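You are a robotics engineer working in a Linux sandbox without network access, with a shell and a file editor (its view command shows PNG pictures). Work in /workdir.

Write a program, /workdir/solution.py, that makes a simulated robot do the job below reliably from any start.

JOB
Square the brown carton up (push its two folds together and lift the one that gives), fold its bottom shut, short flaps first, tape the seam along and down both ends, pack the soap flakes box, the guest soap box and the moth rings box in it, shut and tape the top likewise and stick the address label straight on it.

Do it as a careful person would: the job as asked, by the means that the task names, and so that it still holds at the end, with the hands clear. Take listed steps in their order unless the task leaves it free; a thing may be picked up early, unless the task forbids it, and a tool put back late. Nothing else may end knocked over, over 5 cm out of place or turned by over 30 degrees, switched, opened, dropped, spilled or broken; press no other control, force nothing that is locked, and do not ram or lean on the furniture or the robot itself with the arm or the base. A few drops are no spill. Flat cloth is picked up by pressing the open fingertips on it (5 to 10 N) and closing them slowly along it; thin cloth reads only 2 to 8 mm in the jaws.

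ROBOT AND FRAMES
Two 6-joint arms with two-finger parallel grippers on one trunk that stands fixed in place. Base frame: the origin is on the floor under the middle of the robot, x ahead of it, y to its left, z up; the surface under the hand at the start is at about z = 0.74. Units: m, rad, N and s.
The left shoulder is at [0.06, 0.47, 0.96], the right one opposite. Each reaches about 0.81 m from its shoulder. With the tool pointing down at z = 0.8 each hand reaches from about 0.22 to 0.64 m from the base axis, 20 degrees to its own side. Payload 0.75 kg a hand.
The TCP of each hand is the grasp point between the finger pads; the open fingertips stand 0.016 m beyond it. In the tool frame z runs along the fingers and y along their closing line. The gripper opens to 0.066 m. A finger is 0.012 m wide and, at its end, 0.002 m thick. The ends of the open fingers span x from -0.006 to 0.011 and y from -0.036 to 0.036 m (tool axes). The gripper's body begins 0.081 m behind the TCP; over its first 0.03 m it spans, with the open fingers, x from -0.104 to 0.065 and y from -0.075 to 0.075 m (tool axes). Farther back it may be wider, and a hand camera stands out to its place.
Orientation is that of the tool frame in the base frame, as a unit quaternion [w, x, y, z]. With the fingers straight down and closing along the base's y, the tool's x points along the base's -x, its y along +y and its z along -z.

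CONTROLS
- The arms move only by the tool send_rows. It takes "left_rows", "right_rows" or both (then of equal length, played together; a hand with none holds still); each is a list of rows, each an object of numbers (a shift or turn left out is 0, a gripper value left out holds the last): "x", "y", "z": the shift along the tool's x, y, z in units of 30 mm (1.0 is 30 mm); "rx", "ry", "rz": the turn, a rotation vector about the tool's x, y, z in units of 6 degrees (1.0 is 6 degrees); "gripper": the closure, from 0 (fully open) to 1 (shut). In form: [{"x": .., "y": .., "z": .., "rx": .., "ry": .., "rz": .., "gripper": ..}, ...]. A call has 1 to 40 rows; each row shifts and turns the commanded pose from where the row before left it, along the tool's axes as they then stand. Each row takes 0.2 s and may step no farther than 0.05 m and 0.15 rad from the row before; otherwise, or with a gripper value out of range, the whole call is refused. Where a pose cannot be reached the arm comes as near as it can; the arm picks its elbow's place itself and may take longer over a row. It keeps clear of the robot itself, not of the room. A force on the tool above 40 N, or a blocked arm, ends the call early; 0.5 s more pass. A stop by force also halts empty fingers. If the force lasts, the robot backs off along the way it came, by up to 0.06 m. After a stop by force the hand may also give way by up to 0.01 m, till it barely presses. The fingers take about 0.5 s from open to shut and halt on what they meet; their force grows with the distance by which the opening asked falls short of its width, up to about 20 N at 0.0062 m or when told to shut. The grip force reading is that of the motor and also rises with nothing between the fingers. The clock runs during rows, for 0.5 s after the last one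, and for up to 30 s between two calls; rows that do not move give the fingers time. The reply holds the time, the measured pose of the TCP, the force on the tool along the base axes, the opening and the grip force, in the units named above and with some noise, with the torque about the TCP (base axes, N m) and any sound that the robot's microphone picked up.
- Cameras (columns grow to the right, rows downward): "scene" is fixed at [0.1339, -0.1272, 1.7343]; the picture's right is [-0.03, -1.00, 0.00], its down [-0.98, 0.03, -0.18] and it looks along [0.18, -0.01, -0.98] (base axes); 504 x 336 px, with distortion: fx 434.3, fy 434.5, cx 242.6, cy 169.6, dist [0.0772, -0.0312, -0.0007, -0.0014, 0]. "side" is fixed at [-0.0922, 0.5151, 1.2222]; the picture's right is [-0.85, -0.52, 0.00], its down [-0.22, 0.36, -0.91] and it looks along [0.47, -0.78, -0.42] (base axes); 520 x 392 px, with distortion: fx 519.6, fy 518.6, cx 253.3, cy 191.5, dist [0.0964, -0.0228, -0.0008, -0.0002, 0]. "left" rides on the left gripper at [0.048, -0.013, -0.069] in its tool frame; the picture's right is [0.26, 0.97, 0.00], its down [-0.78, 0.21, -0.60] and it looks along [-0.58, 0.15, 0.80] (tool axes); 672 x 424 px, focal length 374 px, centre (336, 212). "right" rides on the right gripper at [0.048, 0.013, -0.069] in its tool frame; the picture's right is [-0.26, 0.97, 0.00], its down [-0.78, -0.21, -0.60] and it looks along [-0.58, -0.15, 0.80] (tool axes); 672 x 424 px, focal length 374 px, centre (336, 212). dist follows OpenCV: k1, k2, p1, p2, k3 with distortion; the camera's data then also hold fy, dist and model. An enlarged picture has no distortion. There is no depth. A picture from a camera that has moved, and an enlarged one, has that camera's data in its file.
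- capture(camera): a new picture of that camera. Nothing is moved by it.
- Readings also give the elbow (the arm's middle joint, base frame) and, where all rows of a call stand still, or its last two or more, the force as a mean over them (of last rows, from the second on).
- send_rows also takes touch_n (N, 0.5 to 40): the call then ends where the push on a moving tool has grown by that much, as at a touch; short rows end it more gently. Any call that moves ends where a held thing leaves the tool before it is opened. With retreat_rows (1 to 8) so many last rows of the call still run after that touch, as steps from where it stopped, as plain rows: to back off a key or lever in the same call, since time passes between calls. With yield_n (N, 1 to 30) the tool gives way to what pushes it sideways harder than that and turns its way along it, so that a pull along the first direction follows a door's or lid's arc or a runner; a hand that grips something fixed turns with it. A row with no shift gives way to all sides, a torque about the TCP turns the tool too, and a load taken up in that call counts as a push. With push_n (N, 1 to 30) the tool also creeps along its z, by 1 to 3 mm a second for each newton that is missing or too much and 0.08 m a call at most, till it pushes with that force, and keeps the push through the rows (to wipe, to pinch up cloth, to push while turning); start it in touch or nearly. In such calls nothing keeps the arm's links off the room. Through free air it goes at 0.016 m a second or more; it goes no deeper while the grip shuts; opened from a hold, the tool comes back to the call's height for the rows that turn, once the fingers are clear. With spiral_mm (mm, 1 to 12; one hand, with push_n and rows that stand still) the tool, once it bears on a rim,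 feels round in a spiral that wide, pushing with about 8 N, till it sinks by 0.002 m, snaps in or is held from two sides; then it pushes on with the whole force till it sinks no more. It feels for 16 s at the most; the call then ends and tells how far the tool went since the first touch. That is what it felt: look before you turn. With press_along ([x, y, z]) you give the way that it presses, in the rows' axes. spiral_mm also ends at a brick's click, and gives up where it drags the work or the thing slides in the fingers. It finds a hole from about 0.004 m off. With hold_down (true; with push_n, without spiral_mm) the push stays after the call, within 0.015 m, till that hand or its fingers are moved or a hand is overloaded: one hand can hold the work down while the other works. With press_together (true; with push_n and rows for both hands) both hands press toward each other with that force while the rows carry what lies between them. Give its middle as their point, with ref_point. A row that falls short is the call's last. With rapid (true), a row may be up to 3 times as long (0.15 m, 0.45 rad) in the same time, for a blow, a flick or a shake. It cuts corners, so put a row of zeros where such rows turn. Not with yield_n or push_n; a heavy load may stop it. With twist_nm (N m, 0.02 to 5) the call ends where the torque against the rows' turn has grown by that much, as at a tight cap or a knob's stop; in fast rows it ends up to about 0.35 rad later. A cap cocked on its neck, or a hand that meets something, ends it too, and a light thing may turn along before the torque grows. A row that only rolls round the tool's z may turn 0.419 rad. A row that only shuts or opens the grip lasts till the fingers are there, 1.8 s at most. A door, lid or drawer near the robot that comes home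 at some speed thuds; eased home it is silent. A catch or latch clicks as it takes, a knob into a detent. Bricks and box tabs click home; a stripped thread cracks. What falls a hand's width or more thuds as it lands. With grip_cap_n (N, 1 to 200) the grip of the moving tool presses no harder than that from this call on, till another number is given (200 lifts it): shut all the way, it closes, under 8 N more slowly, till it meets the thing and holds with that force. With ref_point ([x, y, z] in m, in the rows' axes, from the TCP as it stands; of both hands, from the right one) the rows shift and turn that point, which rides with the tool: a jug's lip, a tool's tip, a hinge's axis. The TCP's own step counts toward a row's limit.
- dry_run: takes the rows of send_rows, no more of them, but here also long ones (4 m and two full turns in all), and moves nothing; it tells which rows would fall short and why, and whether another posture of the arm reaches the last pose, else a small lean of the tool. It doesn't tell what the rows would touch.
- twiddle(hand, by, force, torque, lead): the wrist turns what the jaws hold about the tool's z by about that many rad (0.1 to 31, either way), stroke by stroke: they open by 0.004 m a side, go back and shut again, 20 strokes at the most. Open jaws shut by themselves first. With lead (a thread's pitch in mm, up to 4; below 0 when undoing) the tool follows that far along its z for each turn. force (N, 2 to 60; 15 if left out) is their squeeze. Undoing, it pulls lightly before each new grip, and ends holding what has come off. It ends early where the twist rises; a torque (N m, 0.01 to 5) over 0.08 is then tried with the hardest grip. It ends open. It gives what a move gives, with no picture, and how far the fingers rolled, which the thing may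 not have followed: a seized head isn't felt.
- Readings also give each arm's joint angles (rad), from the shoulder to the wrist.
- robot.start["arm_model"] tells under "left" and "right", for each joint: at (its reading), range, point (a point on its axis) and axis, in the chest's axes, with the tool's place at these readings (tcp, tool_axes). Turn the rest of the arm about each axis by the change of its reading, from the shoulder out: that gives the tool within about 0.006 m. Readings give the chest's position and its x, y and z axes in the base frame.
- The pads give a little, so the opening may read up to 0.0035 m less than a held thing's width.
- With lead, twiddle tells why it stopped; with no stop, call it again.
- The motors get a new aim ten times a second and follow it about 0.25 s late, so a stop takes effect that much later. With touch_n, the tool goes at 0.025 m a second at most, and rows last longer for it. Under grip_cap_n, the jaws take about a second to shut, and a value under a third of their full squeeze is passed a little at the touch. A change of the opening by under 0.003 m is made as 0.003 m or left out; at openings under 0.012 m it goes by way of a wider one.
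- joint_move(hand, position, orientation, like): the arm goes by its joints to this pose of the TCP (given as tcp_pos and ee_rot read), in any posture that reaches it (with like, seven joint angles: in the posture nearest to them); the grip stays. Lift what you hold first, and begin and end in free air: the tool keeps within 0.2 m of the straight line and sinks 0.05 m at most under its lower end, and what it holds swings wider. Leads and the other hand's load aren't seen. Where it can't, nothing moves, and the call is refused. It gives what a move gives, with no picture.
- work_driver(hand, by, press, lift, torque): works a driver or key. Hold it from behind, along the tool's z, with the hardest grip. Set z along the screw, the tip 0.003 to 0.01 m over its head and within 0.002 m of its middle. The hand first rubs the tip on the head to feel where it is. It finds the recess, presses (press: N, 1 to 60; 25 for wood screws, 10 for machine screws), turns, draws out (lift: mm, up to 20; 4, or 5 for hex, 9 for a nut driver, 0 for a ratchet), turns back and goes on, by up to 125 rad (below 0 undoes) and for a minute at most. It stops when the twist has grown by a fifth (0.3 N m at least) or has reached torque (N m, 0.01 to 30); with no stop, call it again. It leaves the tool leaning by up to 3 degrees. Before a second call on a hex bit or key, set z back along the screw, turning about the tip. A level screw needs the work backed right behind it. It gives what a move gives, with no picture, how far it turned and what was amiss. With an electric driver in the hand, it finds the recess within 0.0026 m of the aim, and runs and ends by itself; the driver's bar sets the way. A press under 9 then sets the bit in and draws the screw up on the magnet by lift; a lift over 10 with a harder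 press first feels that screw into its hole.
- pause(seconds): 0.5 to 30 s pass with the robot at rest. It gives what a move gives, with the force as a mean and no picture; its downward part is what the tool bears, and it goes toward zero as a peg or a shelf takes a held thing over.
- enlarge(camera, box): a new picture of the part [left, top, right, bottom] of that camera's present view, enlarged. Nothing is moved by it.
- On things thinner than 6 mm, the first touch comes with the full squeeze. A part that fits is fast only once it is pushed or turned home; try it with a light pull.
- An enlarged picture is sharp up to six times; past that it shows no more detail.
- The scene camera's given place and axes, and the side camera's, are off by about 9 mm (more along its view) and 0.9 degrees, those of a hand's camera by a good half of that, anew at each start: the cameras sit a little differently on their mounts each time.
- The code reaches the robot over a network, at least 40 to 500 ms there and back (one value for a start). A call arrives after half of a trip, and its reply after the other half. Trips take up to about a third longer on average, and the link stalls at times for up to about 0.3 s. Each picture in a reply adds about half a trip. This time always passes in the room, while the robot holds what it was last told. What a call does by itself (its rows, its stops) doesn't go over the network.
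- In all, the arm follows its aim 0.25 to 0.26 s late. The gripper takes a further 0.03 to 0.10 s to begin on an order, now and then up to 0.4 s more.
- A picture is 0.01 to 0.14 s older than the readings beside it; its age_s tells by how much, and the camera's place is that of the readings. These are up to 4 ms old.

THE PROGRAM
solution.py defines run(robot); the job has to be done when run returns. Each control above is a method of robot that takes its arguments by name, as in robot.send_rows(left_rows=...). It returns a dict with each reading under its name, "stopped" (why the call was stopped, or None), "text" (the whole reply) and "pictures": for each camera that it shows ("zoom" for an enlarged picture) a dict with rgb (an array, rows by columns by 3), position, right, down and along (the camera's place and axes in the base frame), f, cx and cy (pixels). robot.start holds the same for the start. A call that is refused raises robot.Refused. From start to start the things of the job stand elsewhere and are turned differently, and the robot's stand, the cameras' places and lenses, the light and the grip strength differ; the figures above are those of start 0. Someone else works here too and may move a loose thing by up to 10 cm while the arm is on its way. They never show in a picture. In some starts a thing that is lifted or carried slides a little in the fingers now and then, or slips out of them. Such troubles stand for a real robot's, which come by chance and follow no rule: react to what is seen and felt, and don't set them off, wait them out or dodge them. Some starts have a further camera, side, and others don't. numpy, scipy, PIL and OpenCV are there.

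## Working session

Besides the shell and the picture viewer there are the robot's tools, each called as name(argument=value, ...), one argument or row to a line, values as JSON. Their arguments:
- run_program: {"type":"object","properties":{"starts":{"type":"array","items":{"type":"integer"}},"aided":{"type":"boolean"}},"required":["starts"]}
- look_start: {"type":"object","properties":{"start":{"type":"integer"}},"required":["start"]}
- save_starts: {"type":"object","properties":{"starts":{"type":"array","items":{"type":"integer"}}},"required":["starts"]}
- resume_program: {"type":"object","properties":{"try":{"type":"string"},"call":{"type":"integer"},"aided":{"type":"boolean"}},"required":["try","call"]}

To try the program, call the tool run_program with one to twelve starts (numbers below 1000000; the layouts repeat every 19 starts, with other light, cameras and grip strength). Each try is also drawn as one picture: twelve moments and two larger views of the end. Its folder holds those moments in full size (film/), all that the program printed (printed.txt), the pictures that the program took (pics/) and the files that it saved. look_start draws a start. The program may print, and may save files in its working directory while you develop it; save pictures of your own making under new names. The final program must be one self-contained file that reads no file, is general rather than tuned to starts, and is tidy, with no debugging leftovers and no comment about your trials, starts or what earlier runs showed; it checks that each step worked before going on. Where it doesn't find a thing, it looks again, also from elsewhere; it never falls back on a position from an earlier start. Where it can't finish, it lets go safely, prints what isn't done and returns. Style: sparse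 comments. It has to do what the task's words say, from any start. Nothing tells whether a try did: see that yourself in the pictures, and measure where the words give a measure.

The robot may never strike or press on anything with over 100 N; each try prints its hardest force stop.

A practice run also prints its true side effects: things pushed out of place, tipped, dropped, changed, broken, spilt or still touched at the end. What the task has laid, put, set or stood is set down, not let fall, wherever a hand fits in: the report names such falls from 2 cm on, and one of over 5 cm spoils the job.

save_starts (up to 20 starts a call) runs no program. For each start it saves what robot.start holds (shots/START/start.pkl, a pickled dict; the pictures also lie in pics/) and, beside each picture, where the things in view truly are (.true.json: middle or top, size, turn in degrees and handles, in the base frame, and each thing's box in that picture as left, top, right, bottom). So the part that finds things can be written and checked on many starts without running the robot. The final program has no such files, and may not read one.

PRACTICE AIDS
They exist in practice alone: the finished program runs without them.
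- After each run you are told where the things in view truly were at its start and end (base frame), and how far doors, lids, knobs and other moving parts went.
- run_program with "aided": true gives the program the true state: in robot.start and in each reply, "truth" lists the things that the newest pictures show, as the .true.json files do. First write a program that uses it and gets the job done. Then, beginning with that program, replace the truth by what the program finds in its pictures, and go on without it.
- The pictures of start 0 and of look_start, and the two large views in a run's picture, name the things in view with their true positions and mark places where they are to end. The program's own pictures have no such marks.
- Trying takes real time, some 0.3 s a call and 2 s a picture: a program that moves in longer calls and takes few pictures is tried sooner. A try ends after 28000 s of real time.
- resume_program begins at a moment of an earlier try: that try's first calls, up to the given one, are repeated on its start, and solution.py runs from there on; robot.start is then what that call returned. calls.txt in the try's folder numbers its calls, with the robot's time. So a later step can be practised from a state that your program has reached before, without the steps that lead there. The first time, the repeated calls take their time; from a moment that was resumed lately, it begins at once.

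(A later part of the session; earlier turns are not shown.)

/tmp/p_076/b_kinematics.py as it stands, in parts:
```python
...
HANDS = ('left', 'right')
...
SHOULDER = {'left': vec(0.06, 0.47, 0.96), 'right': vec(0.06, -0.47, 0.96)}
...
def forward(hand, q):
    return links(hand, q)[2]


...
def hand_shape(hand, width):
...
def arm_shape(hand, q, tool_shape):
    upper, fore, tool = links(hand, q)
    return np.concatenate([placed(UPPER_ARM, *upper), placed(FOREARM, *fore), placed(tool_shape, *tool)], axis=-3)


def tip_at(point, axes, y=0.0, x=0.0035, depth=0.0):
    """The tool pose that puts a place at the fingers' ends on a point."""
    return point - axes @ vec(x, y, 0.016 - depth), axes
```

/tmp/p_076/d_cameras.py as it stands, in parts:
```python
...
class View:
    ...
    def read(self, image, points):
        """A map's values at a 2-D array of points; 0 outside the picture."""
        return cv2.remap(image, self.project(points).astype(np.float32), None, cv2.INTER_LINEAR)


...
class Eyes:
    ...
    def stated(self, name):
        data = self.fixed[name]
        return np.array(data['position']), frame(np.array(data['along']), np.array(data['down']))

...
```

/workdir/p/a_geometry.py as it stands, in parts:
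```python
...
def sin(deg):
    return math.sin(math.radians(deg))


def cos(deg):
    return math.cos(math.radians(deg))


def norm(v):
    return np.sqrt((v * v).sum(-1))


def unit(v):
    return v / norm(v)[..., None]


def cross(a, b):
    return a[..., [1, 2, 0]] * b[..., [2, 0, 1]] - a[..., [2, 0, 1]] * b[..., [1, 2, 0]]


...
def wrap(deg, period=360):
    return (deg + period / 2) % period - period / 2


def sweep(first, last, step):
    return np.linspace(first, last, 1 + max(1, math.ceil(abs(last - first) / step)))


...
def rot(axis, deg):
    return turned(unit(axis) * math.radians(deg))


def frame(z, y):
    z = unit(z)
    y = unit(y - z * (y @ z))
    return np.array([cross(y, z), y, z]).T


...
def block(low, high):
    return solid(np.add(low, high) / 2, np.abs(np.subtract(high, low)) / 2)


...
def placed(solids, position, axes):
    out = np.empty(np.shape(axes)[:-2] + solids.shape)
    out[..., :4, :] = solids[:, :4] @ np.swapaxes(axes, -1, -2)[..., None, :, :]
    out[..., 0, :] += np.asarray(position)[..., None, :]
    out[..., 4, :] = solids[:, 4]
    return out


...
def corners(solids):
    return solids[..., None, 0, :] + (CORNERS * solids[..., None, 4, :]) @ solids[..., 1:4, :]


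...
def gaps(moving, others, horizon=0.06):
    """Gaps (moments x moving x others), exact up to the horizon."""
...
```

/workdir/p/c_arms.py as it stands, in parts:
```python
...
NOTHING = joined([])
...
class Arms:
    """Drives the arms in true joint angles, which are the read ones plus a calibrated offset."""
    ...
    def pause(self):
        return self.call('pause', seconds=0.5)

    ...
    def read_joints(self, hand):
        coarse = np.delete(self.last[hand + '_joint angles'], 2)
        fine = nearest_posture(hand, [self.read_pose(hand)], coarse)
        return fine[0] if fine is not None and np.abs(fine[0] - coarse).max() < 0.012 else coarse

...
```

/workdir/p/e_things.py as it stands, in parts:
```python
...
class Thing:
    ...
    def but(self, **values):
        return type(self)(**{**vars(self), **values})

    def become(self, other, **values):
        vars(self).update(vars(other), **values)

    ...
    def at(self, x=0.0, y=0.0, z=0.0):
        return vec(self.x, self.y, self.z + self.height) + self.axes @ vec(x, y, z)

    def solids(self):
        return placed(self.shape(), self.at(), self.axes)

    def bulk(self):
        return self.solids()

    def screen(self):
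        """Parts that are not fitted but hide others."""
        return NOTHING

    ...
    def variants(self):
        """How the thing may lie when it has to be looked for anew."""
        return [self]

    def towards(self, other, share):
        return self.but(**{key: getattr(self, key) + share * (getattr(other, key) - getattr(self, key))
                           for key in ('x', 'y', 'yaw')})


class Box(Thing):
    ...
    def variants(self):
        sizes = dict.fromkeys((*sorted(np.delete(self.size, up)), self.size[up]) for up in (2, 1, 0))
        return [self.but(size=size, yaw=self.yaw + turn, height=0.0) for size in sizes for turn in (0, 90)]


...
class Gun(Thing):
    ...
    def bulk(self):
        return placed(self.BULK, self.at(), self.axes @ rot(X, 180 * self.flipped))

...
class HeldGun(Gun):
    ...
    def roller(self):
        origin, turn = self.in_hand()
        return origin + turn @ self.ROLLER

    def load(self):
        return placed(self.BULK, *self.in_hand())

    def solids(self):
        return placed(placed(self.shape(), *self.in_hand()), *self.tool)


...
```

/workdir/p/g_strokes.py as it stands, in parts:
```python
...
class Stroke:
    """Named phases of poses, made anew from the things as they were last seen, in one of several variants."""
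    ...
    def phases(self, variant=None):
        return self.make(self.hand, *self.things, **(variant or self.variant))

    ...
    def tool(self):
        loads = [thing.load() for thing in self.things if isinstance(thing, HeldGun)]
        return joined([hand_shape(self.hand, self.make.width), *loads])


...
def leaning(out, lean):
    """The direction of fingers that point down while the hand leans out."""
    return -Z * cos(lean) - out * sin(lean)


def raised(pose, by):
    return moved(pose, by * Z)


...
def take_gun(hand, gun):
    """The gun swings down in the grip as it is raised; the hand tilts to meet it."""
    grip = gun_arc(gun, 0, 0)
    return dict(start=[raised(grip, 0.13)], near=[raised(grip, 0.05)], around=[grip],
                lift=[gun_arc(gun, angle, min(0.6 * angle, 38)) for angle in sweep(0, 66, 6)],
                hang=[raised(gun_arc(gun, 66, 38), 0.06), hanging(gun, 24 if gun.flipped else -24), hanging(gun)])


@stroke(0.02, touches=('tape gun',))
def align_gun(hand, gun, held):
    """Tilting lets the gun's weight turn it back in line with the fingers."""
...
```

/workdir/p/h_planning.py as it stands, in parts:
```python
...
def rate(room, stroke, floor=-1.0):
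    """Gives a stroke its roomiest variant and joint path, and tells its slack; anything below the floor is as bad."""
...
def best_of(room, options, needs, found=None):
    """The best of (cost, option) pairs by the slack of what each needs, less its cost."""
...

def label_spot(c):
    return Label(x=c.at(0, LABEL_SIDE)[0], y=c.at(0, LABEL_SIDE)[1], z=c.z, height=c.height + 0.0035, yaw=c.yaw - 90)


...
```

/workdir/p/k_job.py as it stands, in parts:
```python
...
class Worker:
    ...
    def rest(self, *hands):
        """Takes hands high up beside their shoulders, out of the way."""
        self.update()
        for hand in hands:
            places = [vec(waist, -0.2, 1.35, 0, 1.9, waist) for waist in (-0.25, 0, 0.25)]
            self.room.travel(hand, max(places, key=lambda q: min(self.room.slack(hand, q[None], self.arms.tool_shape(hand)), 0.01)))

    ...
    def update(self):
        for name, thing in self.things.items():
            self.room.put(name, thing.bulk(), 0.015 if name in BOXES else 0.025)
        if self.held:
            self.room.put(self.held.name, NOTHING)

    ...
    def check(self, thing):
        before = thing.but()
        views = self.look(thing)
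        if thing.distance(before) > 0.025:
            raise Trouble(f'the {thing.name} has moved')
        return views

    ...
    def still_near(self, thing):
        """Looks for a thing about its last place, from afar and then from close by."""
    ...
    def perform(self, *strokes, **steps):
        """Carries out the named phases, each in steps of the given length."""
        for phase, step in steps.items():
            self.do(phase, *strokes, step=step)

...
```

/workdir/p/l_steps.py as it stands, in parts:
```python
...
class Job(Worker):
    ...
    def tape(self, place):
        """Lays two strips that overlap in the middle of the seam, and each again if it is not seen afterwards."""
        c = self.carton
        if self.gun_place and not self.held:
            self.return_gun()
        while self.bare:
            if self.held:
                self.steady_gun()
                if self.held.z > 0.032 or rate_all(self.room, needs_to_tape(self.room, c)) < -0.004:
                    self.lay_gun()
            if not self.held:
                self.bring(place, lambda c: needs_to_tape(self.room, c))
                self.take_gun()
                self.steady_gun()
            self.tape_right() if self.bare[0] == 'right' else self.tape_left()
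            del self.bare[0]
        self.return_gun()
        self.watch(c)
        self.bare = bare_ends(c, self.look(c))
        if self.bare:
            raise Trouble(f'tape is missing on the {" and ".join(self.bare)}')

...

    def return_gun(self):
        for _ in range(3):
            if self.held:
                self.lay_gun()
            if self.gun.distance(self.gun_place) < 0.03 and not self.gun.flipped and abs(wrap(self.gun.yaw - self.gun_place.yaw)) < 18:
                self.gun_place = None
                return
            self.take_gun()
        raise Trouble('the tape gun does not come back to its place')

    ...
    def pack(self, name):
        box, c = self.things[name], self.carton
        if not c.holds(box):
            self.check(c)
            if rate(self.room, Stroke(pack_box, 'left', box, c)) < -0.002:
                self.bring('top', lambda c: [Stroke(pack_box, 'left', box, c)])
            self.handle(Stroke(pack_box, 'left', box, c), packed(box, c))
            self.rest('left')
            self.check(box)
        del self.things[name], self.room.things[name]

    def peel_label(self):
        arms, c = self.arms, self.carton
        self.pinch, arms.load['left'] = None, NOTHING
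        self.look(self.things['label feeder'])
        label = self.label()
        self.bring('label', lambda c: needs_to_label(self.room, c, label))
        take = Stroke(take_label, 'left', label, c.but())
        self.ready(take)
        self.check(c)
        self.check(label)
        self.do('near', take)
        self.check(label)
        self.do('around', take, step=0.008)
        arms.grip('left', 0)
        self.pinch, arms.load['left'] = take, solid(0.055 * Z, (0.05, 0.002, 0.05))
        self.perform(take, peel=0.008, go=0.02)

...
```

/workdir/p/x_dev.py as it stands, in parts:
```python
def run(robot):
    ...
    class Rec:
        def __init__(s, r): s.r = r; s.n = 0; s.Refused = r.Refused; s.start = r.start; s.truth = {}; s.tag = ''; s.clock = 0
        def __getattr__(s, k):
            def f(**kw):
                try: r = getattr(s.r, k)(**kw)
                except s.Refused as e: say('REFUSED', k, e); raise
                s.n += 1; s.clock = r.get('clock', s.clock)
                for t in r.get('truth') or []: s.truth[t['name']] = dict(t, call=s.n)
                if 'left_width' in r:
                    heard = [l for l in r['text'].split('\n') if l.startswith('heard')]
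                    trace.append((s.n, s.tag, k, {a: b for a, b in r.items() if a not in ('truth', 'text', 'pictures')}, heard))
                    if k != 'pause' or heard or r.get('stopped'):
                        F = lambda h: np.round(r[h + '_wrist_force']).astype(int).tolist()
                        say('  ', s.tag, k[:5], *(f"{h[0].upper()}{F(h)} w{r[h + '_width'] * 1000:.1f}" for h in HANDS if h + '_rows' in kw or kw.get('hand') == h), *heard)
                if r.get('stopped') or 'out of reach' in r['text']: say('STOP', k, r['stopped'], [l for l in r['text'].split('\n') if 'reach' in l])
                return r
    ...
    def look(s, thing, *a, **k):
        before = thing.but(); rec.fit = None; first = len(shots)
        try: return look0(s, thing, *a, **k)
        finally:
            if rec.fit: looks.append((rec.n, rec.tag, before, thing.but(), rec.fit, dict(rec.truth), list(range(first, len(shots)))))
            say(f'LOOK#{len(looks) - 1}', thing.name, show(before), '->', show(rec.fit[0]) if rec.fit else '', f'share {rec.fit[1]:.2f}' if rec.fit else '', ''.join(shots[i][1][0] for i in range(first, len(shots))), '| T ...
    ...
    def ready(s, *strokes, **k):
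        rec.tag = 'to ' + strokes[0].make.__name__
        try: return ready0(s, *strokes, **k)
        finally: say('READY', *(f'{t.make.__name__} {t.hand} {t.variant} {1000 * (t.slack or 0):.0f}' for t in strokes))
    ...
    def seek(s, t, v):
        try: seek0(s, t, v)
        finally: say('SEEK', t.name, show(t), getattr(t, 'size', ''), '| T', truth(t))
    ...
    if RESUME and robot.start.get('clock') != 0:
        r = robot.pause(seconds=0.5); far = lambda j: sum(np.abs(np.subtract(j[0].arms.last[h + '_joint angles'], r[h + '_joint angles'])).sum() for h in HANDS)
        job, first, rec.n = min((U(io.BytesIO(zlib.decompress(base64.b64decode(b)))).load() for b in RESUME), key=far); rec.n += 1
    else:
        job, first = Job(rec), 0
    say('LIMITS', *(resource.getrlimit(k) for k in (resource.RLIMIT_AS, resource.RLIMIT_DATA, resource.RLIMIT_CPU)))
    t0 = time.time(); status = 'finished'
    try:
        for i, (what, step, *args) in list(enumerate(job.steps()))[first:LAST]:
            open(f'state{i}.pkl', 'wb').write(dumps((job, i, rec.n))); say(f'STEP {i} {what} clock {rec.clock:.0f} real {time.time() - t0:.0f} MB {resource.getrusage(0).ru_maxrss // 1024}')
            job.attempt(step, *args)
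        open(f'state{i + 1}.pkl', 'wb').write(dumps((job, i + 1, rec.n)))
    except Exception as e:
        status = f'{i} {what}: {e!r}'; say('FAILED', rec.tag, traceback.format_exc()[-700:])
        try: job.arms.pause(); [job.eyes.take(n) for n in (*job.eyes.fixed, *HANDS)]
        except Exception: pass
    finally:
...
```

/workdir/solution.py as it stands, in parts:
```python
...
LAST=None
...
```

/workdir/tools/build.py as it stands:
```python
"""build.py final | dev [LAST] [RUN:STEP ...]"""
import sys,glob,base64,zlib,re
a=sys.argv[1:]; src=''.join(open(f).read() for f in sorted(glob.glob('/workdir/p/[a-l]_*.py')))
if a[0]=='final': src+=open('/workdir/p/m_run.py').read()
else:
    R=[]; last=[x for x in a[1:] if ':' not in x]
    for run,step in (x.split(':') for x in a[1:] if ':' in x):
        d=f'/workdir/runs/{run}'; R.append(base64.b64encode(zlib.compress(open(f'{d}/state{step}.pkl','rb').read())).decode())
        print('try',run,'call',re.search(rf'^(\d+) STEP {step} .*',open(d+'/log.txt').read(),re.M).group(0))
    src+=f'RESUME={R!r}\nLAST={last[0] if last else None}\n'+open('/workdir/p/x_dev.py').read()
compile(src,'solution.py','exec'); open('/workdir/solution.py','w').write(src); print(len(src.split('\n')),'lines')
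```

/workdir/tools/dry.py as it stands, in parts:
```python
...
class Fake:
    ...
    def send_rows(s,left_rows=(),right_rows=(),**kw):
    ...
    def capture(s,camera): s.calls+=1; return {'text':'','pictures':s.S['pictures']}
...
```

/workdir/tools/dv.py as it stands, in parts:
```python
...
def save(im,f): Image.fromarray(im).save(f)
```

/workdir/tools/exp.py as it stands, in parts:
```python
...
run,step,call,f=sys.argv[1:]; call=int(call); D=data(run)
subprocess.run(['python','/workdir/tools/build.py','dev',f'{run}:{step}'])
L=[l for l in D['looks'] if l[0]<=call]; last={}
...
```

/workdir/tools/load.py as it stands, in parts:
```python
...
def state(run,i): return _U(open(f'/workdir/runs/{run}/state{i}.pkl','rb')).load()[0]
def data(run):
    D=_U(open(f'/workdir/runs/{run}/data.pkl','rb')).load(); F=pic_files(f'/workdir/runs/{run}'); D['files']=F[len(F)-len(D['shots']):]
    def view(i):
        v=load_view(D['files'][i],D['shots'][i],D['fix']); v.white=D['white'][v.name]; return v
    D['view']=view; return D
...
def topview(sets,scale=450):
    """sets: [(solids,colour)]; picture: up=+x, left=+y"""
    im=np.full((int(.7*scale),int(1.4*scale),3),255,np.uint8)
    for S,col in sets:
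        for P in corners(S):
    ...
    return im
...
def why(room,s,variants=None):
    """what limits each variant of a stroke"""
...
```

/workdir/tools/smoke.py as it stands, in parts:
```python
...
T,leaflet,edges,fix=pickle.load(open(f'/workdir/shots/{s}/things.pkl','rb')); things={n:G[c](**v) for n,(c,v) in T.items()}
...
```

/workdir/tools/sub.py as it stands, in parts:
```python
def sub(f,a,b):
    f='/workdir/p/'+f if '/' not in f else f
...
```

```bash
cd /workdir && grep 'GUN#' runs/095_start81/log.txt | cut -c1-120; cat > /tmp/v3.py <<'EOF'
exec(open('/workdir/tools/load.py').read())
for run,n0 in (('095_start81',733),('083_start16',962),('083_start16',622),('076_start9',382)):
    D=data(run); j=state(run,5); j.update()
    held=[l for l in D['looks'] if l[0]<n0 and isinstance(l[3],HeldGun)][-1][3]; c=[l for l in D['looks'] if l[0]<n0 and isinstance(l[3],Carton)][-1][3]
    print(run,'held',held.z,held.swing,'carton',c.at())
    for n,tag,k,r,heard in D['trace']:
        if n0-2<=n<=n0:
            A=Arms.__new__(Arms); A.last=r; q={h:A.read_joints(h)+D['fix'][h][6:] for h in HANDS}; p,R=forward('right',q['right']); g=placed(held.load(),p,R)
            print(n,tag,r['clock'],'tcp',p,'z',R[:,2],'x',R[:,0],'roller',p+R@held.roller(),'gap left %.3f carton %.3f leaflet %.3f'%(gaps(g[None],arm_shape('left',q['left'],hand_shape('left',.066))).min(),gaps(g[None],c.solids()).min(),gaps(g[None],j.room.things['leaflet'][0]).min()),r['right_grasp_force'])
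EOF
OMP_NUM_THREADS=1 python /tmp/v3.py | cut -c1-250
```

```text
324 GUN#27 0.5,0.0,15.0 swing 8.4 share 0.49 | T (array([-5.,  3.,  6.]), 8.0)
356 GUN#31 0.1,0.0,14.0 swing 8.7 share 0.42 | T (array([-5.,  3.,  4.]), 8.2)
382 GUN#34 0.4,0.0,14.6 swing 7.7 share 0.45 | T (array([-6.,  2.,  8.]), 7.2)
691 GUN#74 -0.8,0.0,16.7 swing 9.2 share 0.45 | T (array([-4.,  2., 11.]), 6.2)
725 GUN#78 0.1,0.0,21.5 swing 7.5 share 0.42 | T (array([-5.,  2., 10.]), 6.0)
095_start81 held 0.021492454423465073 7.492296176827107 carton [ 0.347 -0.154  0.838]
731 hold_edge.near 1407.8 tcp [ 0.342 -0.545  1.189] z [ 0.081 -0.023 -0.996] x [-0.997  0.003 -0.081] roller [ 0.391 -0.585  0.945] gap left 0.060 carton 0.060 leaflet 0.060 32.3
732 hold_edge.press 1411.0 tcp [ 0.341 -0.544  1.19 ] z [ 0.081 -0.025 -0.996] x [-0.997  0.002 -0.081] roller [ 0.391 -0.586  0.945] gap left 0.060 carton 0.060 leaflet 0.060 33.0
733 to tape_left 1414.0 tcp [ 0.351 -0.334  1.147] z [-0.098  0.517 -0.85 ] x [-0.995 -0.043  0.089] roller [ 0.355 -0.234  0.915] gap left 0.057 carton 0.060 leaflet 0.060 25.9
083_start16 held 0.010176610649627164 4.511175633846858 carton [ 0.358 -0.141  0.839]
960 hold_edge.near 1695.1 tcp [ 0.34  -0.544  1.188] z [ 0.078 -0.024 -0.997] x [-0.997 -0.002 -0.078] roller [ 0.377 -0.585  0.952] gap left 0.060 carton 0.060 leaflet 0.060 32.2
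961 hold_edge.press 1698.1 tcp [ 0.34  -0.544  1.189] z [ 0.08  -0.026 -0.996] x [-0.997 -0.002 -0.08 ] roller [ 0.377 -0.585  0.954] gap left 0.060 carton 0.060 leaflet 0.060 33.5
962 to tape_left 1700.4 tcp [ 0.37  -0.377  1.145] z [ 0.013  0.383 -0.924] x [-0.998 -0.051 -0.035] roller [ 0.394 -0.317  0.912] gap left 0.060 carton 0.060 leaflet 0.060 23.2
083_start16 held 0.016469412419653055 7.407879540496305 carton [ 0.358 -0.14   0.839]
620 take_gun.around 1095.8 tcp [ 0.398 -0.598  0.776] z [ 0.001 -0.004 -1.   ] x [-0.981  0.196 -0.002] roller [ 0.421 -0.639  0.533] gap left 0.060 carton 0.060 leaflet 0.060 0.1
621 take_gun.around 1097.0 tcp [ 0.397 -0.597  0.775] z [ 0.006 -0.001 -1.   ] x [-0.981  0.194 -0.006] roller [ 0.421 -0.638  0.532] gap left 0.060 carton 0.060 leaflet 0.060 33.0
622 take_gun.lift 1099.6 tcp [ 0.416 -0.599  0.846] z [ 0.178 -0.035 -0.983] x [-0.965  0.187 -0.182] roller [ 0.482 -0.647  0.612] gap left 0.060 carton 0.060 leaflet 0.060 23.0
076_start9 held 0.015026747474416138 2.127895492706911 carton [ 0.355 -0.145  0.914]
380 tape_right.press 646.0 tcp [ 0.354 -0.271  1.124] z [-0.013  0.634 -0.773] x [-1.     0.004  0.021] roller [ 0.358 -0.143  0.913] gap left 0.032 carton -0.025 leaflet 0.060 23.0
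381 tape_right.top 652.4 tcp [ 0.349 -0.445  1.078] z [-0.017  0.806 -0.591] x [-1.    -0.006  0.02 ] roller [ 0.353 -0.269  0.905] gap left 0.060 carton -0.003 leaflet 0.060 22.6
382 tape_right.edge 657.4 tcp [ 0.348 -0.509  0.979] z [-0.013  0.994 -0.11 ] x [-1.    -0.014 -0.006] roller [ 0.353 -0.271  0.917] gap left 0.060 carton 0.005 leaflet 0.060 18.3
```

```bash
cd /workdir && cat > /tmp/e2.py <<'EOF'
exec(open('/workdir/tools/sub.py').read())
sub('g_strokes.py','''@stroke(0.02, touches=('tape gun',))
def align_gun(''','''@stroke(touches=('tape gun',), lean=(10, 25, 40, 55), sign=(1, -1))
def tow_gun(hand, gun, target, lean, sign):
    """The open fingertips press on the roll and take the gun along."""
    out = unit((SHOULDER[hand] - gun.roll_top()) * [1, 1, 0])
    axes = frame(leaning(out, lean), sign * cross(Z, out))
    way = [tip_at(step.roll_top() + (0.0045 * sin(lean) - 0.018) * Z, rot(Z, step.yaw - gun.yaw) @ axes)
           for step in (gun.towards(target, share) for share in sweep(0, 1, 0.125))]
    return dict(start=[raised(way[0], 0.11)], near=[raised(way[0], 0.04)], press=way[:1], go=way, away=[raised(way[-1], 0.11)])


@stroke(0.02, touches=('tape gun',))
def align_gun(''')
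sub('e_things.py','''    def screen(self):
        return placed(block((0.028''','''    def roll_top(self):
        return self.at(self.ROLL[0], self.ROLL[1] * (1 - 2 * self.flipped), 0.025)

    def screen(self):
        return placed(block((0.028''')
sub('h_planning.py','''def label_spot(c):''','''def towing(room, gun, home):
    """A stroke that takes the gun toward its home, as far as there is room."""
    def spare(thing):
        return room.spare(thing.bulk(), (gun.name,))

    def needs(option):
        hand, target = option
        least = min(spare(gun.towards(target, share)) for share in sweep(0.125, 1, 0.125))
        return [least - min(spare(gun) - 0.012, 0), corners(target.bulk())[..., 0].min() - room.near_edge + 0.04,
                Stroke(tow_gun, hand, gun, target)]
    turn, options = wrap(home.yaw - gun.yaw), []
    for way, far, by in itertools.product(range(0, 360, 15), (0.04, 0.08, 0.14, 0.22, 0.3), (0, 0.5, 1)):
        target = gun.but(x=gun.x + far * cos(way), y=gun.y + far * sin(way), yaw=gun.yaw + by * np.clip(turn, -60, 60))
        left = norm(target.at() - home.at()) + 0.0012 * abs(wrap(home.yaw - target.yaw))
        options += [(0.03 * left, (hand, target)) for hand in HANDS]
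    return best_of(room, options, needs).needs[-1]


def label_spot(c):''')
sub('l_steps.py','''    def return_gun(self):
''','''    def fetch_gun(self):
        """Tows a fallen gun until it lies where it can be taken."""
        gun, home = self.gun, self.gun_place
        for near in (0.15, 0.25, 0.35, 1, 1):
            self.update()
            if norm(gun.at() - home.at()) < near and rate(self.room, Stroke(take_gun, 'right', gun)) > -0.004:
                return
            stroke = towing(self.room, gun, home)
            self.ready(stroke)
            self.check(gun)
            self.perform(stroke, near=0.02, press=0.005, go=0.014, away=0.02)
            gun.become(stroke.things[1])
            if not self.still_near(gun):
                self.seek(gun, gun.variants())

    def return_gun(self):
''')
sub('l_steps.py','''                return
            self.take_gun()
''','''                return
            self.fetch_gun()
            self.take_gun()
''')
sub('l_steps.py','''        self.look(self.things['label feeder'])
''','''        self.rest('left')
        self.look(self.things['label feeder'])
''')
sub('x_dev.py','''                try: r = getattr(s.r, k)(**kw)
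''','''                if DROP and s.drop is not None and k == 'send_rows' and 'right_rows' in kw and job.held:
                    for i, row in enumerate(kw['right_rows']):
                        s.drop -= 0.03 * math.hypot(row['x'], row['y'], row['z'])
                        if s.drop < 0:
                            s.drop = None; s.r.send_rows(right_rows=kw['right_rows'][:i] + [dict(row, gripper=0.4)]); s.r.send_rows(right_rows=[dict(gripper=1.0)])
                            r = dict(s.r.pause(seconds=1.0), stopped='dropped'); s.n += 3
                            g = [t for t in s.r.capture(camera='scene').get('truth', []) if 'gun' in t['name']]; s.n += 1
                            print('DROPPED at', r['right_tcp_pos'], [(t['centre'], t['yaw'], t['tilt']) for t in g]); shots.append((s.n, 'scene', job.eyes.stated('scene'), NOTHING))
                            return r
                try: r = getattr(s.r, k)(**kw)
''')
sub('x_dev.py',"s.tag = ''; s.clock = 0","s.tag = ''; s.clock = 0; s.drop = np.random.default_rng().uniform(*DROP) if DROP else None")
sub('/workdir/tools/build.py',"R=[]; last=[x for x in a[1:] if ':' not in x]","R=[]; last=[x for x in a[1:] if x.isdigit()]; drop=[x[5:] for x in a if x.startswith('drop=')]")
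sub('/workdir/tools/build.py',"src+=f'RESUME={R!r}\\n","src+=f'DROP={drop[0] if drop else None}\\nRESUME={R!r}\\n")
EOF
python /tmp/e2.py && cat > /tmp/u4.py <<'EOF'
exec(open('/workdir/tools/load.py').read())
j=state('095_start81',12); room=j.room; j.carton.become(j.carton,x=.346,y=-.153); home=j.gun.but(); print(home.at(),home.yaw)
sets=[]
for x,y,yaw,fl in ((.582,.012,-100,True),(.5,-.3,170,False),(.3,-.6,100,True),(.55,-.6,-170,False),(.28,-.35,-120,True),(0.5,0.0,60,False)):
    g=j.gun; g.become(home,x=x,y=y,yaw=yaw,flipped=fl); out=[]; t0=time.time()
    for near in (0.15,0.25,0.35,1,1):
        j.update(); r=rate(room,Stroke(take_gun,'right',g)); out.append('(%.2f,%.2f,%.0f) take %.0f'%(g.x,g.y,g.yaw,r*1e3))
        if norm(g.at()-home.at())<near and r>-.004: out.append('OK'); break
        s=towing(room,g,home); out.append('%s%d %.0f'%(s.hand[0],s.variant['lean'],s.slack*1e3)); g.become(s.things[1])
    print(*out,'%.0fs'%(time.time()-t0))
EOF
OMP_NUM_THREADS=1 python /tmp/u4.py | cut -c1-260
```

```text
[ 0.353 -0.504  0.769] 1.8687678029247254
(0.58,0.01,-100) take -1000 r40 -38 (0.50,-0.28,-70) take -46 r55 -5 (0.35,-0.54,-10) take -32 r10 15 (0.35,-0.50,2) take 2 OK 16s
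(0.50,-0.30,170) take -27 r55 -10 (0.44,-0.51,110) take 15 OK 7s
(0.30,-0.60,100) take 15 OK 0s
(0.55,-0.60,-170) take -20 r10 15 (0.36,-0.49,-110) take 15 OK 0s
(0.28,-0.35,-120) take -22 r10 -30 (0.35,-0.47,-60) take 15 OK 7s
(0.50,0.00,60) take -1000 l25 -32 (0.29,-0.21,60) take -46 r10 -36 (0.29,-0.51,2) take 15 OK 28s
```

```bash
cd /workdir && cat > /tmp/u5.py <<'EOF'
exec(open('/workdir/tools/load.py').read())
j=state('095_start81',12); room=j.room; j.carton.become(j.carton,x=.346,y=-.153); home=j.gun.but(); g=j.gun
g.become(home,x=.582,y=.012,yaw=-100,flipped=True); j.update()
print(g.roll_top(),{n:round(gaps(g.bulk()[None],S).min()*1e3) for n,(S,m) in room.things.items() if len(S)}); print(corners(room.things['leaflet'][0]))
why(room,Stroke(tow_gun,'right',g,g.but(y=g.y-.14,x=g.x-.02)))
s=Stroke(tow_gun,'right',g,g); p=s.phases(dict(lean=25,sign=1))['press'][0]
im=topview([(g.bulk(),(255,0,0)),(room.things['leaflet'][0],(0,0,255)),(j.carton.solids(),(100,100,0)),(placed(s.tool(),*p),(0,150,0))],1000)
Image.fromarray(im[:650,400:1200]).save('/workdir/view/a.png')
EOF
OMP_NUM_THREADS=1 python /tmp/u5.py | cut -c1-200
```

```text
[ 0.533 -0.105  0.788] {'table': -6, 'platform': 60, 'behind': 60, 'side camera': 60, 'leaflet': -67, 'carton': 57, 'label feeder': 36, 'tape gun': -58}
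[[[ 0.484 -0.357  0.74 ]
  [ 0.639 -0.354  1.008]
  [ 0.475  0.149  0.74 ]
  [ 0.63   0.152  1.008]
  [ 0.588 -0.355  0.68 ]
  [ 0.742 -0.352  0.948]
  [ 0.579  0.151  0.68 ]
  [ 0.734  0.154  0.948]]]
{'lean': 10, 'sign': 1} {'leaflet': -44, 'carton': -15, 'reach': -17} at 0/16 part 2
{'lean': 10, 'sign': 1} {'leaflet': -44, 'carton': -15, 'reach': -17} at 0/16 part 2
{'lean': 10, 'sign': -1} {'leaflet': -49, 'carton': 7} at 0/16 part 2
{'lean': 10, 'sign': -1} {'leaflet': -49, 'carton': 7, 'reach': -17} at 0/16 part 2
{'lean': 25, 'sign': 1} {'leaflet': -38, 'carton': -44, 'reach': -17} at 0/16 part 2
{'lean': 25, 'sign': 1} {'leaflet': -38, 'carton': -44, 'reach': -17} at 0/16 part 2
{'lean': 25, 'sign': -1} {'leaflet': -41, 'carton': -13} at 0/16 part 2
{'lean': 25, 'sign': -1} {'leaflet': -41, 'carton': -13, 'reach': -17} at 0/16 part 2
{'lean': 40, 'sign': 1} {'leaflet': -38, 'carton': -46, 'reach': -19} at 0/16 part 2
{'lean': 40, 'sign': 1} {'leaflet': -38, 'carton': -46, 'reach': -17} at 0/16 part 2
{'lean': 40, 'sign': -1} {'leaflet': -38, 'carton': -35, 'reach': -17} at 0/16 part 2
{'lean': 40, 'sign': -1} {'leaflet': -38, 'carton': -35, 'reach': -17} at 0/16 part 2
{'lean': 55, 'sign': 1} {'leaflet': -34, 'carton': -51, 'reach': -19, 'table': 4} at 0/16 part 2
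{'lean': 55, 'sign': 1} {'leaflet': -34, 'carton': -51, 'reach': -19, 'table': 4} at 0/16 part 2
{'lean': 55, 'sign': -1} {'leaflet': -33, 'carton': -42, 'reach': -19} at 0/16 part 2
{'lean': 55, 'sign': -1} {'leaflet': -33, 'carton': -42, 'reach': -2} at 0/16 part 2
```

View /workdir/view/a.png

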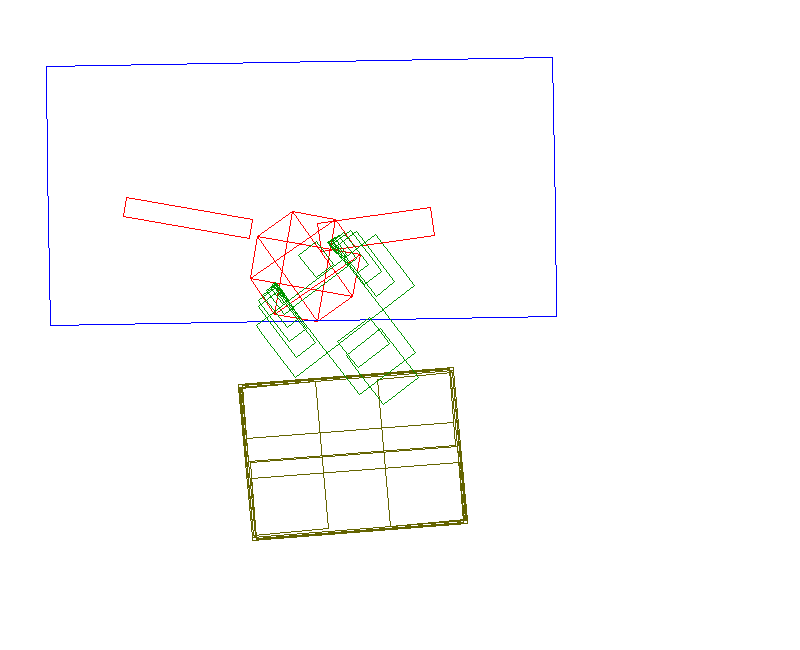

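```bash
cd /workdir && cat > /tmp/e3.py <<'EOF'
exec(open('/workdir/tools/sub.py').read())
sub('l_steps.py','''        gun, home = self.gun, self.gun_place
''','''        gun, home, leaflet = self.gun, self.gun_place, self.room.things['leaflet'][0]
        # If it lies where the leaflet stood, it has pushed that back.
        while gaps(gun.bulk()[None], leaflet).min() < 0:
            leaflet[:, 0] += 0.01 * X
''')
sub('x_dev.py',"[first:LAST]","[first:first + 1 if LAST == 0 else LAST]")
sub('/tmp/u4.py',"    for near in","    L=room.things['leaflet'][0]\n    while gaps(g.bulk()[None],L).min()<0: L[:,0]+=.01*X\n    for near in")
EOF
python /tmp/e3.py; OMP_NUM_THREADS=1 python /tmp/u4.py | cut -c1-260; python tools/build.py dev && OMP_NUM_THREADS=1 python tools/smoke.py 5 2>&1 | tail -3 | cut -c1-200;  python tools/build.py dev 0 'drop=(0.3,3.8)' 095_start78:5 095_start81:12
```

```text
[ 0.353 -0.504  0.769] 1.8687678029247254
(0.58,0.01,-100) take -1000 r10 15 (0.58,-0.29,-100) take -9 r10 15 (0.37,-0.50,-40) take 15 OK 0s
(0.50,-0.30,170) take -6 r55 -10 (0.42,-0.59,110) take 15 OK 7s
(0.30,-0.60,100) take 15 OK 0s
(0.55,-0.60,-170) take -20 r10 15 (0.36,-0.49,-110) take 15 OK 0s
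(0.28,-0.35,-120) take -22 r10 -30 (0.35,-0.47,-60) take 15 OK 7s
(0.50,0.00,60) take -1000 l10 -26 (0.31,-0.11,31) take -46 l55 -15 (0.27,-0.11,31) take -43 l55 -9 (0.23,-0.11,31) take -36 l55 -4 (0.36,-0.07,16) take -38 r10 -4 58s
2756 lines
finished | call 727 real 14 MB 98
calls 728
try 095_start78 call 304 STEP 5 tape the bottom clock 496 real 574 MB 400
try 095_start81 call 655 STEP 12 tape the top clock 1257 real 1464 MB 391
2756 lines
```

resume_program(
  try="095_start78",
  call=304,
  aided=true,
)

```text
start 78: the program ran to its end; ended at 905 s after 246 calls; force stops 5, the hardest at 42 N; side effects: none; picture: runs/096_start78/film.png
truly, at the start (base frame, m): brown carton middle [0.39, -0.159, 0.742], turned -85.0 degrees; soap flakes box middle [0.399, 0.102, 0.77], turned -42.0 degrees; brown carton inside top [0.348, -0.162, 0.818], turned -85.0 degrees; guest soap box middle [0.362, 0.256, 0.76], turned 177.0 degrees; moth rings box middle [0.247, 0.169, 0.771], turned -84.0 degrees; address label middle [0.54, 0.149, 0.815], turned -90.0 degrees; brown carton left bottom flap middle [0.306, -0.136, 0.748], turned to 0.0 degrees (shut 90.0, open 0.0); brown carton front bottom flap middle [0.304, -0.166, 0.742], turned to 0.0 degrees (shut 90.0, open 0.0); brown carton left wall middle [0.388, -0.129, 0.748], turned to 2.0 degrees (shut 90.0, open 0.0); brown carton back bottom flap middle [0.316, -0.315, 0.751], turned to 0.0 degrees (shut 90.0, open 0.0); label feeder middle [0.566, 0.149, 0.777], turned -90.0 degrees; brown carton back wall middle [0.402, -0.308, 0.751], turned to 178.0 degrees (shut 90.0, open 0.0); brown carton left top flap middle [0.47, -0.122, 0.748], turned to 0.0 degrees (shut 90.0, open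 0.0); brown carton front top flap middle [0.476, -0.152, 0.742], turned to 0.0 degrees (shut 90.0, open 0.0); brown carton right bottom flap middle [0.322, -0.345, 0.744], turned to -0.0 degrees (shut 90.0, open 0.0); brown carton back top flap middle [0.488, -0.302, 0.751], turned to 0.0 degrees (shut 90.0, open 0.0)
truly, at the end (base frame, m): brown carton middle [0.26, -0.149, 0.864], turned -91.0 degrees; soap flakes box middle [0.46, 0.296, 0.77], turned -136.0 degrees; brown carton inside top [0.337, -0.151, 0.906], turned -91.0 degrees; guest soap box middle [0.386, 0.422, 0.76], turned -90.0 degrees; address label middle [0.54, 0.149, 0.815], turned -90.0 degrees; red tape gun middle [0.344, -0.413, 0.769], turned -55.0 degrees; brown carton right top flap middle [0.334, -0.26, 0.782], turned to 0.0 degrees (shut 90.0, open 0.0); brown carton right wall middle [0.334, -0.26, 0.864], turned to 88.8 degrees (shut 90.0, open 0.0); brown carton left bottom flap middle [0.338, -0.084, 0.91], turned to 88.0 degrees (shut 90.0, open 0.0); brown carton right bottom flap middle [0.336, -0.221, 0.91], turned to 87.4 degrees (shut 90.0, open 0.0); brown carton left wall middle [0.34, -0.046, 0.864], turned to 88.8 degrees (shut 90.0, open 0.0); brown carton front bottom flap middle [0.29, -0.15, 0.936], turned to 51.9 degrees (shut 90.0, open 0.0); brown carton back bottom flap middle [0.388, -0.156, 0.941], turned to 41.8 degrees (shut 90.0, open 0.0); brown carton back top flap middle [0.413, -0.156, 0.778], turned to 0.9 degrees (shut 90.0, open 0.0); brown carton back wall middle [0.414, -0.156, 0.864], turned to 91.2 degrees (shut 90.0, open 0.0); brown carton front top flap middle [0.26, -0.149, 0.778], turned to -0.3 degrees (shut 90.0, open 0.0)
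truly, parts that move: brown carton left bottom flap turns from 90 (shut) to 0 (open) degrees: 0 at the start, 0 to 93 on the way, 88 at the end; brown carton front bottom flap turns from 90 (shut) to 0 (open) degrees: 0 at the start, -5.7 to 90.4 on the way, 51.9 at the end; brown carton left wall turns from 90 (shut) to 0 (open) degrees: 2 at the start, 2 to 91.5 on the way, 88.8 at the end; brown carton back bottom flap turns from 90 (shut) to 0 (open) degrees: 0 at the start, -5.2 to 86.9 on the way, 41.8 at the end; brown carton back wall turns from 90 (shut) to 0 (open) degrees: 178 at the start, 88.5 to 178 on the way, 91.2 at the end; brown carton left top flap turns from 90 (shut) to 0 (open) degrees: 0 at the start, 0 to 0 on the way, -0 at the end; brown carton front top flap turns from 90 (shut) to 0 (open) degrees: 0 at the start, -1.1 to 2.3 on the way, -0.3 at the end; brown carton right bottom flap turns from 90 (shut) to 0 (open) degrees: -0 at the start, -0 to 93.1 on the way, 87.4 at the end
344 to hold_end DROPPED at [0.3529, -0.4781, 1.2044] []
344 to hold_end Try 1 of 6: the right hand was stopped on its way.
385 tow_gun.press Try 2 of 6: a hand was stopped.
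425 tow_gun.press Try 3 of 6: a hand was stopped.
465 tow_gun.press Try 4 of 6: a hand was stopped.
505 tow_gun.press Try 5 of 6: a hand was stopped.
545 tow_gun.press Try 6 of 6: a hand was stopped.
5 tape the bottom: Trouble('every try failed') | call 550 real 421 MB 134
```

resume_program(
  try="095_start78",
  call=304,
  aided=true,
)

```text
start 78: the program ran to its end; ended at 1454 s after 451 calls; force stops 0; side effects: none; picture: runs/097_start78/film.png
truly, at the start (base frame, m): brown carton middle [0.39, -0.159, 0.742], turned -85.0 degrees; soap flakes box middle [0.399, 0.102, 0.77], turned -42.0 degrees; brown carton inside top [0.348, -0.162, 0.818], turned -85.0 degrees; guest soap box middle [0.362, 0.256, 0.76], turned 177.0 degrees; moth rings box middle [0.247, 0.169, 0.771], turned -84.0 degrees; address label middle [0.54, 0.149, 0.815], turned -90.0 degrees; brown carton left bottom flap middle [0.306, -0.136, 0.748], turned to 0.0 degrees (shut 90.0, open 0.0); brown carton front bottom flap middle [0.304, -0.166, 0.742], turned to 0.0 degrees (shut 90.0, open 0.0); brown carton left wall middle [0.388, -0.129, 0.748], turned to 2.0 degrees (shut 90.0, open 0.0); brown carton back bottom flap middle [0.316, -0.315, 0.751], turned to 0.0 degrees (shut 90.0, open 0.0); label feeder middle [0.566, 0.149, 0.777], turned -90.0 degrees; brown carton back wall middle [0.402, -0.308, 0.751], turned to 178.0 degrees (shut 90.0, open 0.0); brown carton left top flap middle [0.47, -0.122, 0.748], turned to 0.0 degrees (shut 90.0, open 0.0); brown carton front top flap middle [0.476, -0.152, 0.742], turned to 0.0 degrees (shut 90.0, open 0.0); brown carton right bottom flap middle [0.322, -0.345, 0.744], turned to -0.0 degrees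 (shut 90.0, open 0.0); brown carton back top flap middle [0.488, -0.302, 0.751], turned to 0.0 degrees (shut 90.0, open 0.0)
truly, at the end (base frame, m): brown carton middle [0.263, -0.143, 0.864], turned -91.0 degrees; soap flakes box middle [0.46, 0.296, 0.77], turned -136.0 degrees; brown carton inside top [0.34, -0.145, 0.906], turned -91.0 degrees; guest soap box middle [0.386, 0.422, 0.76], turned -90.0 degrees; moth rings box middle [0.267, 0.423, 0.771], turned -90.0 degrees; address label middle [0.54, 0.149, 0.815], turned -90.0 degrees; red tape gun middle [0.388, -0.346, 0.767], turned -27.0 degrees; brown carton right wall middle [0.338, -0.253, 0.864], turned to 88.8 degrees (shut 90.0, open 0.0); brown carton right bottom flap middle [0.339, -0.215, 0.91], turned to 87.4 degrees (shut 90.0, open 0.0); brown carton right top flap middle [0.337, -0.252, 0.782], turned to 1.4 degrees (shut 90.0, open 0.0); brown carton back bottom flap middle [0.391, -0.149, 0.941], turned to 41.8 degrees (shut 90.0, open 0.0); brown carton back wall middle [0.417, -0.15, 0.864], turned to 91.2 degrees (shut 90.0, open 0.0); brown carton front bottom flap middle [0.293, -0.143, 0.936], turned to 51.8 degrees (shut 90.0, open 0.0)
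truly, parts that move: brown carton left bottom flap turns from 90 (shut) to 0 (open) degrees: 0 at the start, 0 to 88.7 on the way, 87.9 at the end; brown carton front bottom flap turns from 90 (shut) to 0 (open) degrees: 0 at the start, 0 to 52.7 on the way, 51.8 at the end; brown carton left wall turns from 90 (shut) to 0 (open) degrees: 2 at the start, 2 to 88.8 on the way, 88.8 at the end; brown carton back bottom flap turns from 90 (shut) to 0 (open) degrees: 0 at the start, 0 to 42.9 on the way, 41.8 at the end; brown carton back wall turns from 90 (shut) to 0 (open) degrees: 178 at the start, 91.2 to 178 on the way, 91.2 at the end; brown carton left top flap turns from 90 (shut) to 0 (open) degrees: 0 at the start, 0 to 0 on the way, -0 at the end; brown carton front top flap turns from 90 (shut) to 0 (open) degrees: 0 at the start, -0.5 to 2.1 on the way, -0.5 at the end; brown carton right bottom flap turns from 90 (shut) to 0 (open) degrees: -0 at the start, -0 to 88.5 on the way, 87.4 at the end
339 to show_gun DROPPED at [0.3465, -0.4151, 1.2418] []
339 to show_gun Try 1 of 6: the right hand was stopped on its way.
442 to tow_gun Try 2 of 6: the tape gun is not to be seen.
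512 to watch Try 3 of 6: the tape gun is lost.
580 to watch Try 4 of 6: the tape gun is lost.
685 to watch Try 5 of 6: the tape gun is lost.
750 to watch Try 6 of 6: the tape gun is lost.
5 tape the bottom: Trouble('every try failed') | call 755 real 992 MB 219
```

resume_program(
  try="095_start78",
  call=304,
  aided=true,
)

```text
start 78: the program ran to its end; ended at 788 s after 163 calls; force stops 0; side effects: none; picture: runs/098_start78/film.png
truly, at the start (base frame, m): brown carton middle [0.39, -0.159, 0.742], turned -85.0 degrees; soap flakes box middle [0.399, 0.102, 0.77], turned -42.0 degrees; brown carton inside top [0.348, -0.162, 0.818], turned -85.0 degrees; guest soap box middle [0.362, 0.256, 0.76], turned 177.0 degrees; moth rings box middle [0.247, 0.169, 0.771], turned -84.0 degrees; address label middle [0.54, 0.149, 0.815], turned -90.0 degrees; brown carton left bottom flap middle [0.306, -0.136, 0.748], turned to 0.0 degrees (shut 90.0, open 0.0); brown carton front bottom flap middle [0.304, -0.166, 0.742], turned to 0.0 degrees (shut 90.0, open 0.0); brown carton left wall middle [0.388, -0.129, 0.748], turned to 2.0 degrees (shut 90.0, open 0.0); brown carton back bottom flap middle [0.316, -0.315, 0.751], turned to 0.0 degrees (shut 90.0, open 0.0); label feeder middle [0.566, 0.149, 0.777], turned -90.0 degrees; brown carton back wall middle [0.402, -0.308, 0.751], turned to 178.0 degrees (shut 90.0, open 0.0); brown carton left top flap middle [0.47, -0.122, 0.748], turned to 0.0 degrees (shut 90.0, open 0.0); brown carton front top flap middle [0.476, -0.152, 0.742], turned to 0.0 degrees (shut 90.0, open 0.0); brown carton right bottom flap middle [0.322, -0.345, 0.744], turned to -0.0 degrees (shut 90.0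, open 0.0); brown carton back top flap middle [0.488, -0.302, 0.751], turned to 0.0 degrees (shut 90.0, open 0.0)
truly, at the end (base frame, m): brown carton middle [0.256, -0.153, 0.864], turned -94.0 degrees; soap flakes box middle [0.46, 0.296, 0.77], turned -136.0 degrees; brown carton inside top [0.333, -0.157, 0.906], turned -94.0 degrees; guest soap box middle [0.386, 0.422, 0.76], turned -90.0 degrees; moth rings box middle [0.267, 0.423, 0.771], turned -90.0 degrees; address label middle [0.54, 0.149, 0.815], turned -90.0 degrees; brown carton left bottom flap middle [0.336, -0.091, 0.908], turned to 90.0 degrees (shut 90.0, open 0.0); brown carton right bottom flap middle [0.33, -0.228, 0.908], turned to 90.0 degrees (shut 90.0, open 0.0); brown carton left wall middle [0.34, -0.053, 0.864], turned to 88.1 degrees (shut 90.0, open 0.0); brown carton right wall middle [0.326, -0.266, 0.864], turned to 88.2 degrees (shut 90.0, open 0.0); brown carton front bottom flap middle [0.294, -0.155, 0.912], turned to 90.3 degrees (shut 90.0, open 0.0); brown carton back bottom flap middle [0.371, -0.164, 0.912], turned to 90.1 degrees (shut 90.0, open 0.0); brown carton back wall middle [0.409, -0.167, 0.864], turned to 91.8 degrees (shut 90.0, open 0.0); brown carton left top flap middle [0.34, -0.053, 0.782], turned to -0.0 degrees (shut 90.0, open 0.0); brown carton right top flap middle [0.326, -0.266, 0.782], turned to 0.0 degrees (shut 90.0, open 0.0); red tape gun middle [0.442, -0.482, 0.769], turned -13.0 degrees
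truly, parts that move: brown carton left bottom flap turns from 90 (shut) to 0 (open) degrees: 0 at the start, 0 to 90 on the way, 90 at the end; brown carton front bottom flap turns from 90 (shut) to 0 (open) degrees: 0 at the start, 0 to 90.3 on the way, 90.3 at the end; brown carton left wall turns from 90 (shut) to 0 (open) degrees: 2 at the start, 2 to 88.4 on the way, 88.1 at the end; brown carton back bottom flap turns from 90 (shut) to 0 (open) degrees: 0 at the start, 0 to 90.2 on the way, 90.1 at the end; brown carton back wall turns from 90 (shut) to 0 (open) degrees: 178 at the start, 91.6 to 178 on the way, 91.8 at the end; brown carton left top flap turns from 90 (shut) to 0 (open) degrees: 0 at the start, 0 to 0 on the way, -0 at the end; brown carton front top flap turns from 90 (shut) to 0 (open) degrees: 0 at the start, -0.4 to 2.1 on the way, 0.5 at the end; brown carton right bottom flap turns from 90 (shut) to 0 (open) degrees: -0 at the start, -0 to 90 on the way, 90 at the end
390 tape_left.top DROPPED at [0.3364, -0.1493, 1.1628] [([0.336, -0.097, 1.076], 89.0, 90)]
390 tape_left.top Try 1 of 6: a hand was stopped.
finished | call 467 real 393 MB 126
```

resume_program(
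  try="095_start78",
  call=304,
  aided=true,
)

```text
start 78: the program ran to its end; ended at 955 s after 275 calls; force stops 5, the hardest at 56 N; side effects: parcel gun is still touched; picture: runs/099_start78/film.png
truly, at the start (base frame, m): brown carton middle [0.39, -0.159, 0.742], turned -85.0 degrees; soap flakes box middle [0.399, 0.102, 0.77], turned -42.0 degrees; brown carton inside top [0.348, -0.162, 0.818], turned -85.0 degrees; guest soap box middle [0.362, 0.256, 0.76], turned 177.0 degrees; moth rings box middle [0.247, 0.169, 0.771], turned -84.0 degrees; address label middle [0.54, 0.149, 0.815], turned -90.0 degrees; brown carton left bottom flap middle [0.306, -0.136, 0.748], turned to 0.0 degrees (shut 90.0, open 0.0); brown carton front bottom flap middle [0.304, -0.166, 0.742], turned to 0.0 degrees (shut 90.0, open 0.0); brown carton left wall middle [0.388, -0.129, 0.748], turned to 2.0 degrees (shut 90.0, open 0.0); brown carton back bottom flap middle [0.316, -0.315, 0.751], turned to 0.0 degrees (shut 90.0, open 0.0); label feeder middle [0.566, 0.149, 0.777], turned -90.0 degrees; brown carton back wall middle [0.402, -0.308, 0.751], turned to 178.0 degrees (shut 90.0, open 0.0); brown carton left top flap middle [0.47, -0.122, 0.748], turned to 0.0 degrees (shut 90.0, open 0.0); brown carton front top flap middle [0.476, -0.152, 0.742], turned to 0.0 degrees (shut 90.0, open 0.0); brown carton right bottom flap middle [0.322, -0.345, 0.744], turned to -0.0 degrees (shut 90.0, open 0.0); brown carton back top flap middle [0.488, -0.302, 0.751], turned to 0.0 degrees (shut 90.0, open 0.0)
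truly, at the end (base frame, m): brown carton middle [0.262, -0.107, 0.864], turned -92.0 degrees; soap flakes box middle [0.46, 0.296, 0.77], turned -136.0 degrees; brown carton inside top [0.339, -0.11, 0.906], turned -92.0 degrees; guest soap box middle [0.386, 0.422, 0.76], turned -90.0 degrees; moth rings box middle [0.267, 0.423, 0.771], turned -90.0 degrees; address label middle [0.54, 0.149, 0.815], turned -90.0 degrees; red tape gun middle [0.278, -0.466, 0.769], turned -84.0 degrees; brown carton left bottom flap middle [0.341, -0.043, 0.91], turned to 87.9 degrees (shut 90.0, open 0.0); brown carton left wall middle [0.343, -0.005, 0.864], turned to 88.8 degrees (shut 90.0, open 0.0); brown carton front bottom flap middle [0.292, -0.108, 0.936], turned to 52.0 degrees (shut 90.0, open 0.0); brown carton back bottom flap middle [0.386, -0.115, 0.937], turned to 50.3 degrees (shut 90.0, open 0.0); brown carton right top flap middle [0.334, -0.218, 0.782], turned to 0.1 degrees (shut 90.0, open 0.0); brown carton right wall middle [0.334, -0.218, 0.864], turned to 88.8 degrees (shut 90.0, open 0.0); brown carton back wall middle [0.415, -0.116, 0.864], turned to 91.2 degrees (shut 90.0, open 0.0); brown carton left top flap middle [0.343, -0.005, 0.782], turned to -0.1 degrees (shut 90.0, open 0.0); brown carton right bottom flap middle [0.337, -0.18, 0.91], turned to 87.9 degrees (shut 90.0, open 0.0)
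truly, parts that move: brown carton left bottom flap turns from 90 (shut) to 0 (open) degrees: 0 at the start, 0 to 89.7 on the way, 87.9 at the end; brown carton front bottom flap turns from 90 (shut) to 0 (open) degrees: 0 at the start, 0 to 90 on the way, 52 at the end; brown carton left wall turns from 90 (shut) to 0 (open) degrees: 2 at the start, 2 to 89.8 on the way, 88.8 at the end; brown carton back bottom flap turns from 90 (shut) to 0 (open) degrees: 0 at the start, 0 to 89.3 on the way, 50.3 at the end; brown carton back wall turns from 90 (shut) to 0 (open) degrees: 178 at the start, 90.2 to 178 on the way, 91.2 at the end; brown carton left top flap turns from 90 (shut) to 0 (open) degrees: 0 at the start, -0.1 to 0 on the way, -0.1 at the end; brown carton front top flap turns from 90 (shut) to 0 (open) degrees: 0 at the start, -0.2 to 2.1 on the way, 1.2 at the end; brown carton right bottom flap turns from 90 (shut) to 0 (open) degrees: -0 at the start, -0 to 89.7 on the way, 87.9 at the end
356 tape_right.near DROPPED at [0.324, -0.3637, 1.218] []
356 tape_right.near Try 1 of 6: a hand was stopped.
414 tow_gun.press Try 2 of 6: a hand was stopped.
454 tow_gun.press Try 3 of 6: a hand was stopped.
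494 tow_gun.press Try 4 of 6: a hand was stopped.
534 tow_gun.press Try 5 of 6: a hand was stopped.
574 tow_gun.press Try 6 of 6: a hand was stopped.
5 tape the bottom: Trouble('every try failed') | call 579 real 462 MB 134
```

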